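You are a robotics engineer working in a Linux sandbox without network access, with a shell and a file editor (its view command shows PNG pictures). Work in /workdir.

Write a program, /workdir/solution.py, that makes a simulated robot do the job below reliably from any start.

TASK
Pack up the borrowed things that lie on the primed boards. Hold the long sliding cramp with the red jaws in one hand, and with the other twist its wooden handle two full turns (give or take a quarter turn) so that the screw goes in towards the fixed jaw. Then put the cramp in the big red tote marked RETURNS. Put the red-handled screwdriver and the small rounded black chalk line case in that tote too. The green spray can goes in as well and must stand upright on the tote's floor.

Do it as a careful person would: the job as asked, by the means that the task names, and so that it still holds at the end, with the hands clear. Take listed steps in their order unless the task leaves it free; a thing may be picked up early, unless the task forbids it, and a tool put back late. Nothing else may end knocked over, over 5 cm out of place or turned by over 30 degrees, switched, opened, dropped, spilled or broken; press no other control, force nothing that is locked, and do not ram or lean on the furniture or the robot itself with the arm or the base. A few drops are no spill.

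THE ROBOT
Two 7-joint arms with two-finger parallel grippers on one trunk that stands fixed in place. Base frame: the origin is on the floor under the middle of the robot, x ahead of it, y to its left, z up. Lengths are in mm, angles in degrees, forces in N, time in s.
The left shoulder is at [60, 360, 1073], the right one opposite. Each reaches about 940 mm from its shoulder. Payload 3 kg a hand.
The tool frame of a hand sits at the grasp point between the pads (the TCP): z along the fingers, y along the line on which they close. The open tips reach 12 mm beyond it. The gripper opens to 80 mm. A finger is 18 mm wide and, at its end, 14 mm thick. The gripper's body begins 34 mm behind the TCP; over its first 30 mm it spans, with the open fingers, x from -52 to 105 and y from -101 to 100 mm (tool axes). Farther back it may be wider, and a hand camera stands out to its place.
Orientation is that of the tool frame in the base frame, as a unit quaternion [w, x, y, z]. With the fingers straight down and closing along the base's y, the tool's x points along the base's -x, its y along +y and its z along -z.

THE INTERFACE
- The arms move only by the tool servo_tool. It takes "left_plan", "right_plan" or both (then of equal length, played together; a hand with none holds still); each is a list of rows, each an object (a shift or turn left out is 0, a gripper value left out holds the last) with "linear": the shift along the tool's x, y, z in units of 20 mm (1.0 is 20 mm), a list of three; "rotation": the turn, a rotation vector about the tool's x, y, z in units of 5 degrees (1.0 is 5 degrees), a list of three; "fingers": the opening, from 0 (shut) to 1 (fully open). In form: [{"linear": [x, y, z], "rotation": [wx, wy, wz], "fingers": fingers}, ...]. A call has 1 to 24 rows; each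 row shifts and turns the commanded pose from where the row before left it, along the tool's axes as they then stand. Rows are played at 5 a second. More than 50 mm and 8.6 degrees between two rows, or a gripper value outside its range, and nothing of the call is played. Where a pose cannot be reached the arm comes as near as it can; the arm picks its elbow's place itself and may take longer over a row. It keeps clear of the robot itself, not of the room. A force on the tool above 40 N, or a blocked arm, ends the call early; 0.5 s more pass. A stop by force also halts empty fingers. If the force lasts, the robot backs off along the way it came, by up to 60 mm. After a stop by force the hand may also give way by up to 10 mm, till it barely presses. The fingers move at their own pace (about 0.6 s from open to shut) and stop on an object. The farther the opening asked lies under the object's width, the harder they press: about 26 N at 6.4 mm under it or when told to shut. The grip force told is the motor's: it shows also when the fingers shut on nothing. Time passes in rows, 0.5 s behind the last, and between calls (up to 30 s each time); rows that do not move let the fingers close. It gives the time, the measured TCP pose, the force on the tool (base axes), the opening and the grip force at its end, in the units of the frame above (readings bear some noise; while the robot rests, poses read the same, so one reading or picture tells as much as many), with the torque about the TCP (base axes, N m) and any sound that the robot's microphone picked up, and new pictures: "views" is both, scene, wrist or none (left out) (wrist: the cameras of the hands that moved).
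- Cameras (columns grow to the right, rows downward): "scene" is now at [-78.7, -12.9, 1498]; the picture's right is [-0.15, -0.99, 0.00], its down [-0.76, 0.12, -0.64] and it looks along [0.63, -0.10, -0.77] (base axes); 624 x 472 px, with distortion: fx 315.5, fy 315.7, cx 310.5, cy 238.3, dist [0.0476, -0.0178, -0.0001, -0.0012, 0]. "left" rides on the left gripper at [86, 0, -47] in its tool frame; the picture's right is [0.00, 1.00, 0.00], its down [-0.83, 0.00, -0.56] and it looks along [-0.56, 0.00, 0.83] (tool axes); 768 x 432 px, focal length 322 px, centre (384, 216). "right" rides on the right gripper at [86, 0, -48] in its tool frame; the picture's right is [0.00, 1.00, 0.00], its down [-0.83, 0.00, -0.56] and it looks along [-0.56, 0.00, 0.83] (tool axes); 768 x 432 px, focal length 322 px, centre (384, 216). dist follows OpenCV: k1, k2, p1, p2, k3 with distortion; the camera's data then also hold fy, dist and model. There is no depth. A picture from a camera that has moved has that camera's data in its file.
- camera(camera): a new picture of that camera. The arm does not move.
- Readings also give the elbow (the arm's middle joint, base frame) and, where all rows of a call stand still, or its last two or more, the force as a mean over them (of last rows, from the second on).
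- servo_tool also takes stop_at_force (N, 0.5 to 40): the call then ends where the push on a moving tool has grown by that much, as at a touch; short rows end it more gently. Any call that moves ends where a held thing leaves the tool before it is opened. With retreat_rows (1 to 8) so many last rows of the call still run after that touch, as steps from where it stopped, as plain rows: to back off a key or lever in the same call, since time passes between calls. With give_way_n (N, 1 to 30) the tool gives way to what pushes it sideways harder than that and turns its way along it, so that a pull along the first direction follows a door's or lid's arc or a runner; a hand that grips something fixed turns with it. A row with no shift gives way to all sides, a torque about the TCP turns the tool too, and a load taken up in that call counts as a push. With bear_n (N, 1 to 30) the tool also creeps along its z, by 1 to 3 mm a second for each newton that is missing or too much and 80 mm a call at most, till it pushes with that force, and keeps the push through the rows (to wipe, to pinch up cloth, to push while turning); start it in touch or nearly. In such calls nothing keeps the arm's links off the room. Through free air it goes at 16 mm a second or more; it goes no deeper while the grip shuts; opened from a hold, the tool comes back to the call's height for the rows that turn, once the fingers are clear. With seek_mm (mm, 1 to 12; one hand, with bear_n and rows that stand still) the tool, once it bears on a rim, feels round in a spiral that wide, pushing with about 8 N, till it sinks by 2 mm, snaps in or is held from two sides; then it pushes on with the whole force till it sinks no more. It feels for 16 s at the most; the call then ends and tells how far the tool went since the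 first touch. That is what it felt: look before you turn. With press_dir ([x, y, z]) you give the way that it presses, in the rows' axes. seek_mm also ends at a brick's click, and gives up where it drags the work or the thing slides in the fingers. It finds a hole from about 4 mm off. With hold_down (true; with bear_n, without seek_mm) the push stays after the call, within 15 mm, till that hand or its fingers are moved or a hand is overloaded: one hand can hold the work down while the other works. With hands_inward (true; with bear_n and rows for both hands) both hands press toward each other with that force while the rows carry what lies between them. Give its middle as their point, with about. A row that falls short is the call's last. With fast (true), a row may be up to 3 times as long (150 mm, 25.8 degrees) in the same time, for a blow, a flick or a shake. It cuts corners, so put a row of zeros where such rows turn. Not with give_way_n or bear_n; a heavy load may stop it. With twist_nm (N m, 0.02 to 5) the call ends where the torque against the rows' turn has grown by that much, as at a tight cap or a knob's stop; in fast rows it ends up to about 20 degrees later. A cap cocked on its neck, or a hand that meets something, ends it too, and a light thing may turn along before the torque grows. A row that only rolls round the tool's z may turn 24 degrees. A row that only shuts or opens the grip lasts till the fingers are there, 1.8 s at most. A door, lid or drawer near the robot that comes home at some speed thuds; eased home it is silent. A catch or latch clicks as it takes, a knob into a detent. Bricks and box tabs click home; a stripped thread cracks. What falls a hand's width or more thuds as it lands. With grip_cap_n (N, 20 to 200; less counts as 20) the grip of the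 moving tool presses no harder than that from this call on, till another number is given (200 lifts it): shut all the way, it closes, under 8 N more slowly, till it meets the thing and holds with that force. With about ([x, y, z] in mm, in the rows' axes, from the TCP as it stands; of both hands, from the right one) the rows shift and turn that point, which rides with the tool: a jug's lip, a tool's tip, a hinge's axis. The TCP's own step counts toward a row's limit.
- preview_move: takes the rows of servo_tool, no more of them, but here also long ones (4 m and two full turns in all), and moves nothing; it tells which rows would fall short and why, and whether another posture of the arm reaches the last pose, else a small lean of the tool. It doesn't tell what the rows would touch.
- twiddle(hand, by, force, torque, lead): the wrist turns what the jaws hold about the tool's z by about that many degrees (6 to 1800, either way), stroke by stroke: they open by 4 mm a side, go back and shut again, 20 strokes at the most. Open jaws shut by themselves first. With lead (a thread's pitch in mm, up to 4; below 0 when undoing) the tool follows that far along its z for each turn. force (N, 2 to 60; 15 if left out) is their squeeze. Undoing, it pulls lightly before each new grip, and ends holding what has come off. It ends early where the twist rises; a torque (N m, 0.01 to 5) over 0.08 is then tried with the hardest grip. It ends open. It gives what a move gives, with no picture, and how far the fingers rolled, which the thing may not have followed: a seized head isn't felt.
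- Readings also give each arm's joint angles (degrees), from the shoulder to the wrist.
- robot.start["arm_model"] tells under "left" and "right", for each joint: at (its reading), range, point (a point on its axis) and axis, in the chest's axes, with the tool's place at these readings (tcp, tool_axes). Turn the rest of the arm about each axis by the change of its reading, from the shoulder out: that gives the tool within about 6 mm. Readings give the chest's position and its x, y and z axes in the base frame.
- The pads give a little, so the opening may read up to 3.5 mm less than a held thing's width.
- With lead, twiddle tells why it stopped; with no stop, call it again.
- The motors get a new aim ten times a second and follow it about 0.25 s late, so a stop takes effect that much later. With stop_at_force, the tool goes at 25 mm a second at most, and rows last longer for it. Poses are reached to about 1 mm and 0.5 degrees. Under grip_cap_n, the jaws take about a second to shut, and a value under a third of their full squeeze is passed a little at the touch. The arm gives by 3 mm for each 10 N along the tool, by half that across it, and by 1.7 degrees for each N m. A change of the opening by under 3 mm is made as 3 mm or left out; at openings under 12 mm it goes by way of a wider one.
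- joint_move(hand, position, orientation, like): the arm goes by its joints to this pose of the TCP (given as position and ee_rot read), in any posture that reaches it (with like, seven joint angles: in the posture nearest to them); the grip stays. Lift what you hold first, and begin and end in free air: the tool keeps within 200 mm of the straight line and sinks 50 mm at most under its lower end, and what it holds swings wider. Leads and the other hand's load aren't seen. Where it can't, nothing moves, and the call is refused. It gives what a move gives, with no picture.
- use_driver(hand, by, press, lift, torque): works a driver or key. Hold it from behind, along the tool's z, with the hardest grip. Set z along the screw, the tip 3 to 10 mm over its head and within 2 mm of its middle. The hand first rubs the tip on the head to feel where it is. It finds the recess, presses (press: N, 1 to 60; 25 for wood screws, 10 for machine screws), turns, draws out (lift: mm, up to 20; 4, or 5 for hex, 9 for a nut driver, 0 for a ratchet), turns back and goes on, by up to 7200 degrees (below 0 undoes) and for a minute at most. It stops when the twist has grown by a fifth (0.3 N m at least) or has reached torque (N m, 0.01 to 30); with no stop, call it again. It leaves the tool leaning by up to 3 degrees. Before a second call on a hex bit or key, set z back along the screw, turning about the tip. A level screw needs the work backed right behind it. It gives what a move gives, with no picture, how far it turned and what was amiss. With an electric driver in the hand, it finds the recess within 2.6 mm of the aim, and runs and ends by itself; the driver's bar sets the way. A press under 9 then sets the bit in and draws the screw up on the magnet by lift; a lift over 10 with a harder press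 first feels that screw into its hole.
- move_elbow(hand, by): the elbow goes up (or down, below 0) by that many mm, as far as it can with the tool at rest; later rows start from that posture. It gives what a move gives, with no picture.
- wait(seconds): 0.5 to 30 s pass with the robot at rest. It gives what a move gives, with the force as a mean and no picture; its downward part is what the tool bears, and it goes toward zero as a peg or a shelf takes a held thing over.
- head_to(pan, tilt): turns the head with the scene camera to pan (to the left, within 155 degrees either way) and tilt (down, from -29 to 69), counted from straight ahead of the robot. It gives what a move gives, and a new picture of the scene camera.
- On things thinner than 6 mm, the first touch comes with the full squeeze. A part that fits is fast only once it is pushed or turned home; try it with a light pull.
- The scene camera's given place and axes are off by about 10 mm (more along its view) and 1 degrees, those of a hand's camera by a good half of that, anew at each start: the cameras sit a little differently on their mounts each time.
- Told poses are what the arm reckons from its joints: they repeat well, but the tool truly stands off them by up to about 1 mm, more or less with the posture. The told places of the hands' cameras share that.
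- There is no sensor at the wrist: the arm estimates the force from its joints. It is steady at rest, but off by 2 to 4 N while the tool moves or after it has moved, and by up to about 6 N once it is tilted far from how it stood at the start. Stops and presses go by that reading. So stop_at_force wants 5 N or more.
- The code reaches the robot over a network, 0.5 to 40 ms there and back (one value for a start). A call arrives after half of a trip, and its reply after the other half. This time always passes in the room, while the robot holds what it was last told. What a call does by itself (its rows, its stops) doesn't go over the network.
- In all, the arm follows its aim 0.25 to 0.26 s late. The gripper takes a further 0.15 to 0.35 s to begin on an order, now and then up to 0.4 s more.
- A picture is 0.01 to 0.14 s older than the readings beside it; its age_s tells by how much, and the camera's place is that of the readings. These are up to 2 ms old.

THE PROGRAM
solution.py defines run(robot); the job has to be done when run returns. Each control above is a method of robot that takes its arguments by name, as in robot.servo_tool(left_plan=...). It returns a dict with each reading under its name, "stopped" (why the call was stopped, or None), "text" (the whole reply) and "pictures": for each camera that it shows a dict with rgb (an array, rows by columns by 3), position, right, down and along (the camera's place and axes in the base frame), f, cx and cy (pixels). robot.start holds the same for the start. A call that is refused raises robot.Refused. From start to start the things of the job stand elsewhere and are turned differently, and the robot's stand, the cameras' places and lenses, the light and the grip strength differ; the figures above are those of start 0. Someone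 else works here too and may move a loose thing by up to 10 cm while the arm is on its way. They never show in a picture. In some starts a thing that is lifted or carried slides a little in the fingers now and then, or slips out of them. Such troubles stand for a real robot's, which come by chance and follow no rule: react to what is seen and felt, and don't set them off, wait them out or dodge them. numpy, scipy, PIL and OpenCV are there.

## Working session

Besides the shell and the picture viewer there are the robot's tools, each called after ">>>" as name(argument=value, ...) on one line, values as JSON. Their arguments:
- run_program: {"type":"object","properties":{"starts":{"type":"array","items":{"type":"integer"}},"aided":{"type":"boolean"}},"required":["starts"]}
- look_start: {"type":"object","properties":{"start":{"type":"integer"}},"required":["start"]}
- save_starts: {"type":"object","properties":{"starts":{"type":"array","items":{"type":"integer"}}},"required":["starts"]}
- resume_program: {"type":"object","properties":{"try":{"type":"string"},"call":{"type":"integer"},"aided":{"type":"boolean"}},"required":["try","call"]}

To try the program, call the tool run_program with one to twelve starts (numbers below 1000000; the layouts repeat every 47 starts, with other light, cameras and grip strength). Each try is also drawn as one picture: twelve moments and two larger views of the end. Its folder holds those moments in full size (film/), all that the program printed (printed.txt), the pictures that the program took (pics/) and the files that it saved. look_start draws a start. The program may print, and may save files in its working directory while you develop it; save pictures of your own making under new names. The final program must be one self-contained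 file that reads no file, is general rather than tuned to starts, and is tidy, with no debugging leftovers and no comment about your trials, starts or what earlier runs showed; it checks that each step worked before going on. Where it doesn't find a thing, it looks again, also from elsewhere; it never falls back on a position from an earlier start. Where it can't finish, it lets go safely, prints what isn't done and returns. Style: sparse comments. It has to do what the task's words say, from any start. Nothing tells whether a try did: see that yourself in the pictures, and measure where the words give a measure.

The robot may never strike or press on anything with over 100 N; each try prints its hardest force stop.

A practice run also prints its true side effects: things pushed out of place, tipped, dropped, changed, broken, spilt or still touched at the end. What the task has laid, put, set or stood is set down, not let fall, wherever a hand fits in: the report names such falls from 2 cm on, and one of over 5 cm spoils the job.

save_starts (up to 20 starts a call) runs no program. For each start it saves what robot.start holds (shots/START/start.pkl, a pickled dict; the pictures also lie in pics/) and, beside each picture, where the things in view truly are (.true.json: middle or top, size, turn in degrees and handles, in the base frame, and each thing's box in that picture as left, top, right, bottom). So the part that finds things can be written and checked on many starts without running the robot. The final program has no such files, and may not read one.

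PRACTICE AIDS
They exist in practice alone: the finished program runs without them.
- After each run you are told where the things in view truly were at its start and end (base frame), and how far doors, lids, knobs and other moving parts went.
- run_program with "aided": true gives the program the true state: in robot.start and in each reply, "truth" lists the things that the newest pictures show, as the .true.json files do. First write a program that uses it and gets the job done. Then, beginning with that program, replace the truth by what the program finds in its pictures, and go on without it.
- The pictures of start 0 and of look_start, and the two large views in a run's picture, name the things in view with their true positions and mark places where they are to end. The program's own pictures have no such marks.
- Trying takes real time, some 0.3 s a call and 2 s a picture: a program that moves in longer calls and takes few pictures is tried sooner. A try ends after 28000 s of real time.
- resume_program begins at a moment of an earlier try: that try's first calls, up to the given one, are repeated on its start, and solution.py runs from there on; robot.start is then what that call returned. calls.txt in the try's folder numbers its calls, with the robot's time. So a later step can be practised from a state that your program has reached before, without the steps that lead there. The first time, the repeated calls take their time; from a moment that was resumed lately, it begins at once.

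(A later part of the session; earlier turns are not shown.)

View /workdir/pics/a.png

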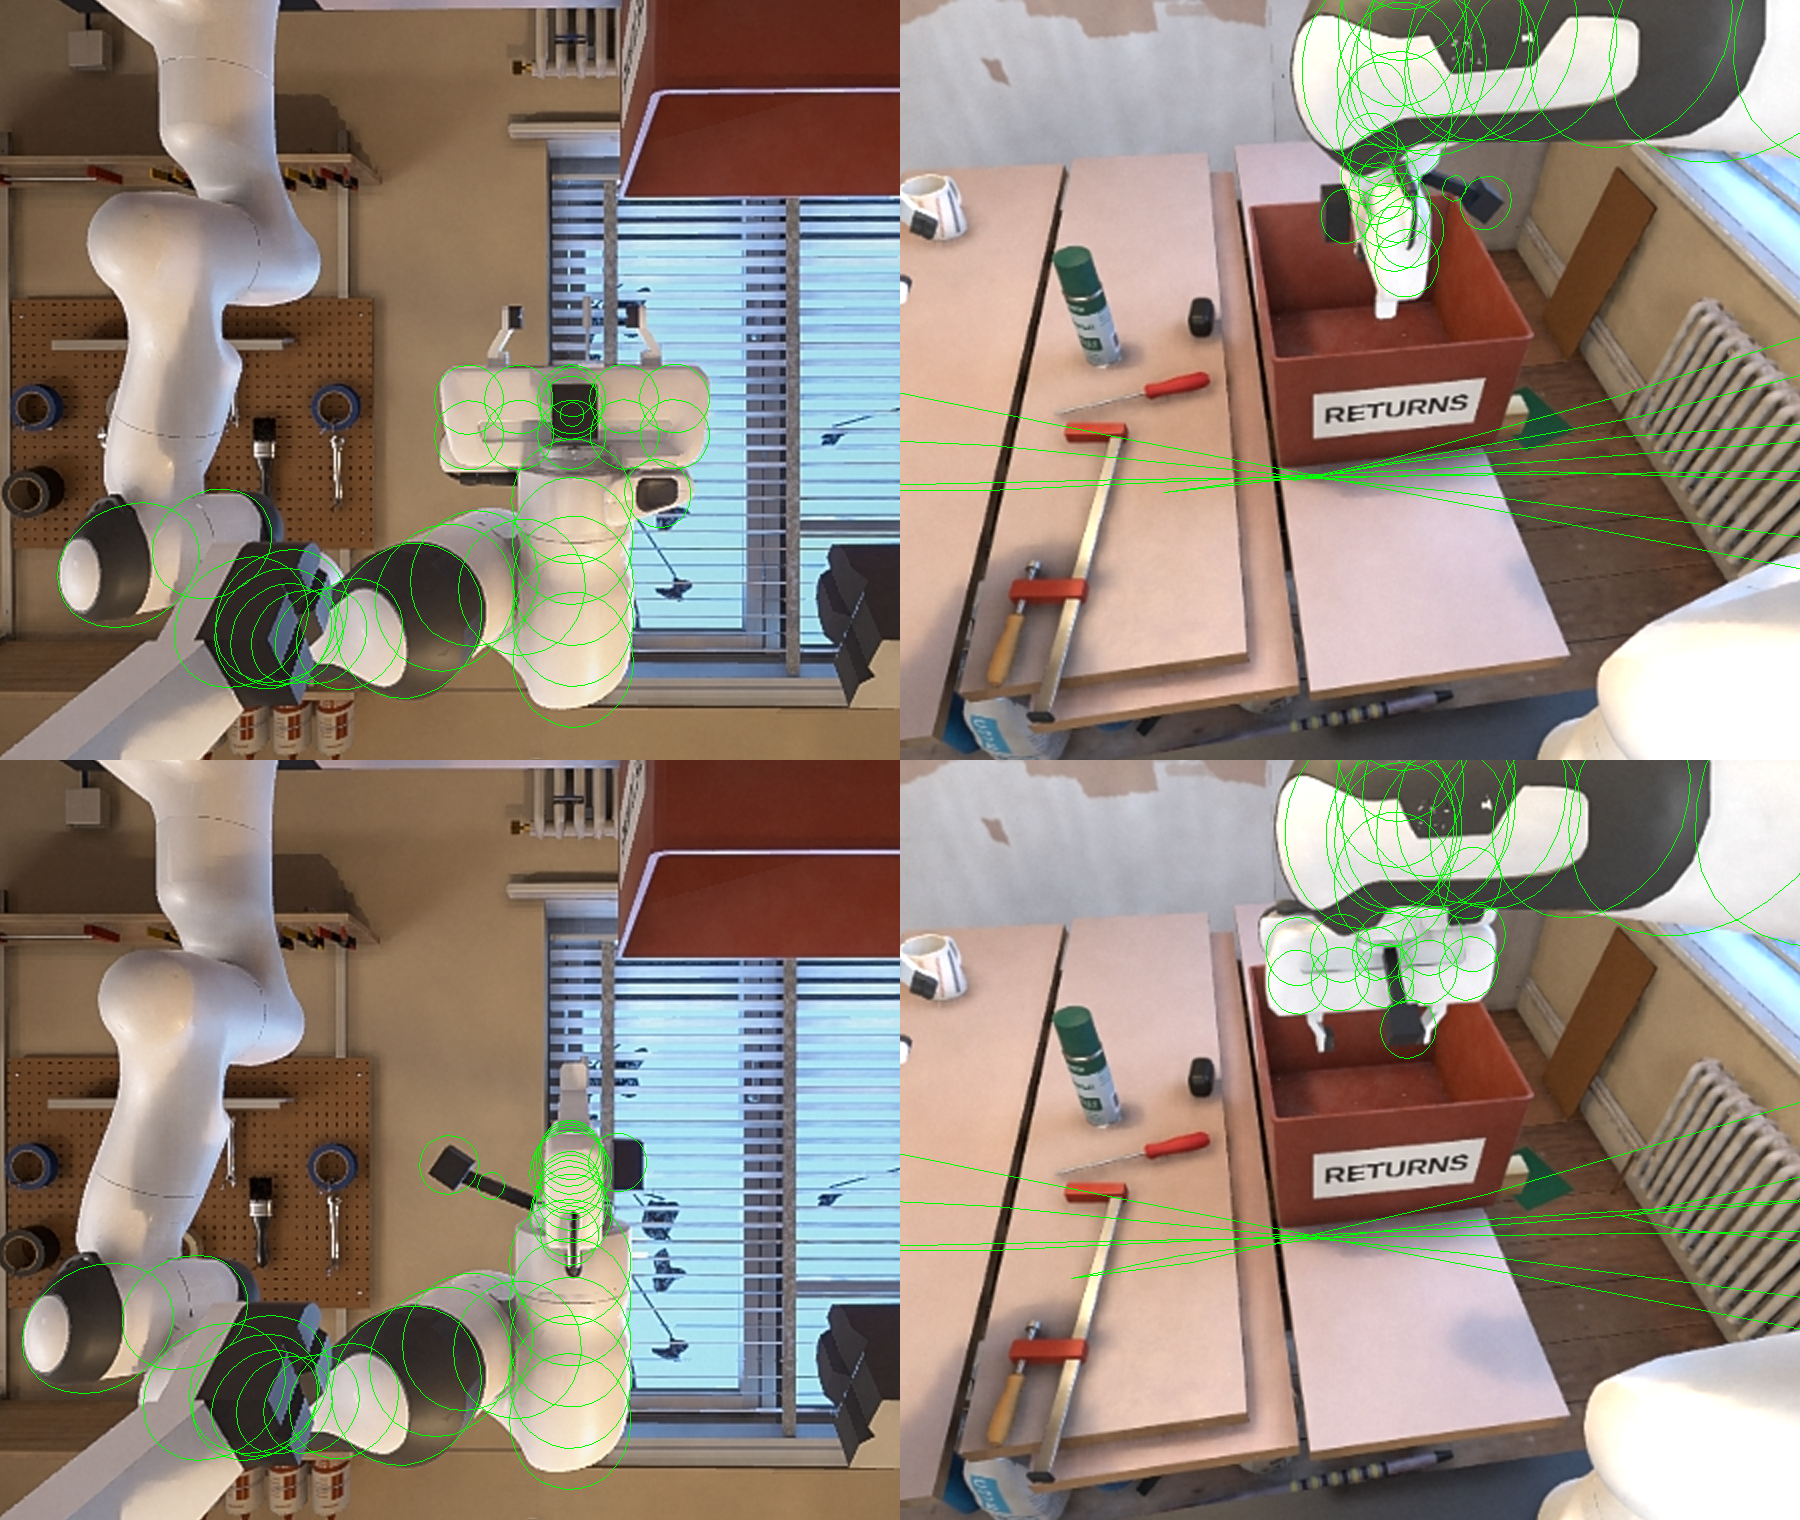

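```bash
cd /workdir; ls; ls dev runs; cat dev/base0.py; cat dev/kin.py; cat dev/rect.py
```

```text
dev
pics
runs
shots
solution.py
start0
tab.py
dev:
base0.py
brief.py
e1.py
e2.py
e3.py
e4.py
e5.py
kin.py
mont.py
rect.py
t1.py
t2.py
t3.py

runs:
004_start0
005_start0
006_start0
007_start2
008_start0
009_start0
010_start0
011_start0
012_start2
import numpy as np, cv2, pickle, time
from scipy.spatial.transform import Rotation as Rot
np.set_printoptions(precision=1, suppress=True, linewidth=160)
def rot(axis, deg):
    a=np.asarray(axis,float); return Rot.from_rotvec(a/np.linalg.norm(a)*np.radians(deg)).as_matrix()
X,Y,Z=np.eye(3)
DOWN=np.diag([-1.,1,-1])
def down(yaw=0,pitch=0,roll=0):
    return rot(Z,yaw)@rot(Y,-pitch)@rot(X,roll)@DOWN
class B:
    def __init__(s,robot):
        s.r=robot; s.o=robot.start; s.log=[]; s.n=0; s.verbose=True
    def pose(s,h):
        q=s.o[h+'_ee_rot']; return np.array(s.o[h+'_position']),Rot.from_quat([q[1],q[2],q[3],q[0]]).as_matrix()
    def say(s,h,tag=''):
        o=s.o
        if s.verbose: print(tag,'t',o['t'],h,o[h+'_position'],o[h+'_ee_rot'],'q',o[h+'_joint angles'],'F',o[h+'_contact_force'],'T',o[h+'_ft_torque'],'w',o[h+'_width'],o[h+'_grip_force'],o['stopped'])
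    def rows(s,p0,R0,p,R,step=40,ang=8):
        rv=Rot.from_matrix(R0.T@R).as_rotvec()
        n=max(1,int(np.ceil(max(np.linalg.norm(p-p0)/step,np.degrees(np.linalg.norm(rv))/ang))))
        out=[]
        for i in range(n):
            Ri=R0@Rot.from_rotvec(rv*i/n).as_matrix()
            out.append({'linear':list(Ri.T@(p-p0)/n/20),'rotation':list(np.degrees(rv)/n/5)})
        return out
    def go(s,h,p=None,R=None,step=40,ang=8,fingers=None,**k):
        p0,R0=s.pose(h)
        p=p0 if p is None else np.array(p,float); R=R0 if R is None else R
        rows=s.rows(p0,R0,p,R,step,ang)
        if fingers is not None: rows[0]['fingers']=fingers
        for i in range(0,len(rows),24):
            s.o=s.r.servo_tool(**{h+'_plan':rows[i:i+24]},**k)
            if s.o['stopped']: break
        s.say(h,'go err %.1f'%np.linalg.norm(s.pose(h)[0]-p))
        return s.o
    def grip(s,h,f,n=1,**k):
        s.o=s.r.servo_tool(**{h+'_plan':[{'fingers':f}]*n},**k); s.say(h,'grip'); return s.o
    def jm(s,h,p,R,like=None):
        q=Rot.from_matrix(R).as_quat()
        k={} if like is None else {'like':list(map(float,like))}
        s.o=s.r.joint_move(hand=h,position=list(map(float,p)),orientation=[q[3],q[0],q[1],q[2]],**k); s.say(h,'jm'); return s.o
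    def shot(s,c,tag=''):
        o=s.r.camera(camera=c); s.o={**s.o,**o}; s.log.append((tag,c,s.o)); return s.o
    def truth(s,name):
        t=s.o['truth']
        if isinstance(t,dict): t=t['things']
        return next((x for x in t if x['name']==name),None)
    def save(s):
        pickle.dump(s.log,open('log.pkl','wb'))
class Chain:
    def __init__(s, model, chest):
        s.at=np.array(model['at']); s.lo,s.hi=np.array(model['range']).T
        s.point=np.array(model['point'])+chest
        s.axis=np.array(model['axis']); s.axis/=np.linalg.norm(s.axis,axis=1)[:,None]
        s.tcp=np.array(model['tcp'])+chest; s.tool=Rot.from_matrix(np.array(model['tool_axes']).T).as_matrix()
        s.K=np.array([np.cross(np.eye(3),a) for a in s.axis]); s.K2=s.K@s.K
    def fk(s,q):
        th=np.radians(np.atleast_2d(q)-s.at); n=len(th)
        R=np.tile(np.eye(3),(n,1,1)); t=np.zeros((n,3)); P=[];A=[]
        for i in range(7):
            p=R@s.point[i]+t; P.append(p); A.append(R@s.axis[i])
            R=R@(np.eye(3)+np.sin(th[:,i])[:,None,None]*s.K[i]+(1-np.cos(th[:,i]))[:,None,None]*s.K2[i])
            t=p-R@s.point[i]
        return R@s.tcp+t,R@s.tool,np.stack(P,1),np.stack(A,1)
    def ik(s,p,R,q,iters=40,rest=None,pull=0.0):
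        q=np.array(np.broadcast_to(q,(len(p),7)),float)
        for it in range(iters):
            tp,tR,P,A=s.fk(q)
            e=np.hstack([(p-tp)/300,Rot.from_matrix(R@tR.transpose(0,2,1)).as_rotvec()])
            J=np.concatenate([np.cross(A,tp[:,None]-P)/300,A],2).transpose(0,2,1)
            Jp=J.transpose(0,2,1)@np.linalg.inv(J@J.transpose(0,2,1)+1e-3*np.eye(6))
            dq=(Jp@e[...,None])[...,0]
            if rest is not None and it<iters-5:
                mid=(s.lo+s.hi)/2; x=(q-mid)/((s.hi-s.lo)/2)
                z=pull*np.radians(rest-q)*[1,0,1,0,1,0,0]-0.3*x**7
                dq+=z-(Jp@(J@z[...,None]))[...,0]
            dq*=np.minimum(1,0.4/np.abs(dq).max(1,keepdims=True).clip(1e-9))
            q=np.clip(q+np.degrees(dq),s.lo,s.hi)
        tp,tR,_,_=s.fk(q)
        return q,np.linalg.norm(p-tp,axis=1)+5*np.degrees(Rot.from_matrix(R@tR.transpose(0,2,1)).magnitude())
import numpy as np, cv2, pickle
def proj(pic,P):
    d=np.asarray(P,float)-pic['position']
    x=d@pic['right']; y=d@pic['down']; z=d@pic['along']
    x=x/z;y=y/z
    if 'dist' in pic:
        k1,k2,p1,p2,k3=pic['dist']; r=x*x+y*y; g=1+k1*r+k2*r*r+k3*r**3
        x,y=x*g+2*p1*x*y+p2*(r+2*x*x), y*g+p1*(r+2*y*y)+2*p2*x*y
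    return np.stack([pic['f']*x+pic['cx'],pic.get('fy',pic['f'])*y+pic['cy']],-1)
def rect(pic,O,U,V,ur,vr,sc,grid=10):
    us=np.arange(ur[0],ur[1],1/sc); vs=np.arange(vr[0],vr[1],1/sc)
    P=O+us[None,:,None]*U+vs[:,None,None]*V
    m=proj(pic,P).astype(np.float32)
    im=cv2.remap(np.ascontiguousarray(pic['rgb']),m[...,0],m[...,1],cv2.INTER_CUBIC)
    im=np.clip(im*1.3,0,255).astype(np.uint8)
    o=im.copy()
    if grid:
      for u in range(int(np.ceil(ur[0]/grid))*grid,int(ur[1]),grid):
        x=int((u-ur[0])*sc); cv2.line(o,(x,0),(x,len(vs)),(0,255,255),1)
        if u%(2*grid)==0: cv2.putText(im,str(u),(x+1,12),0,0.4,(255,255,0)); cv2.putText(o,str(u),(x+1,12),0,0.4,(255,255,0))
      for v in range(int(np.ceil(vr[0]/grid))*grid,int(vr[1]),grid):
        y=int((v-vr[0])*sc); cv2.line(o,(0,y),(len(us),y),(0,255,255),1)
        if v%(2*grid)==0: cv2.putText(im,str(v),(0,y-1),0,0.4,(255,255,0)); cv2.putText(o,str(v),(0,y-1),0,0.4,(255,255,0))
    return cv2.addWeighted(im,0.7,o,0.3,0)
```

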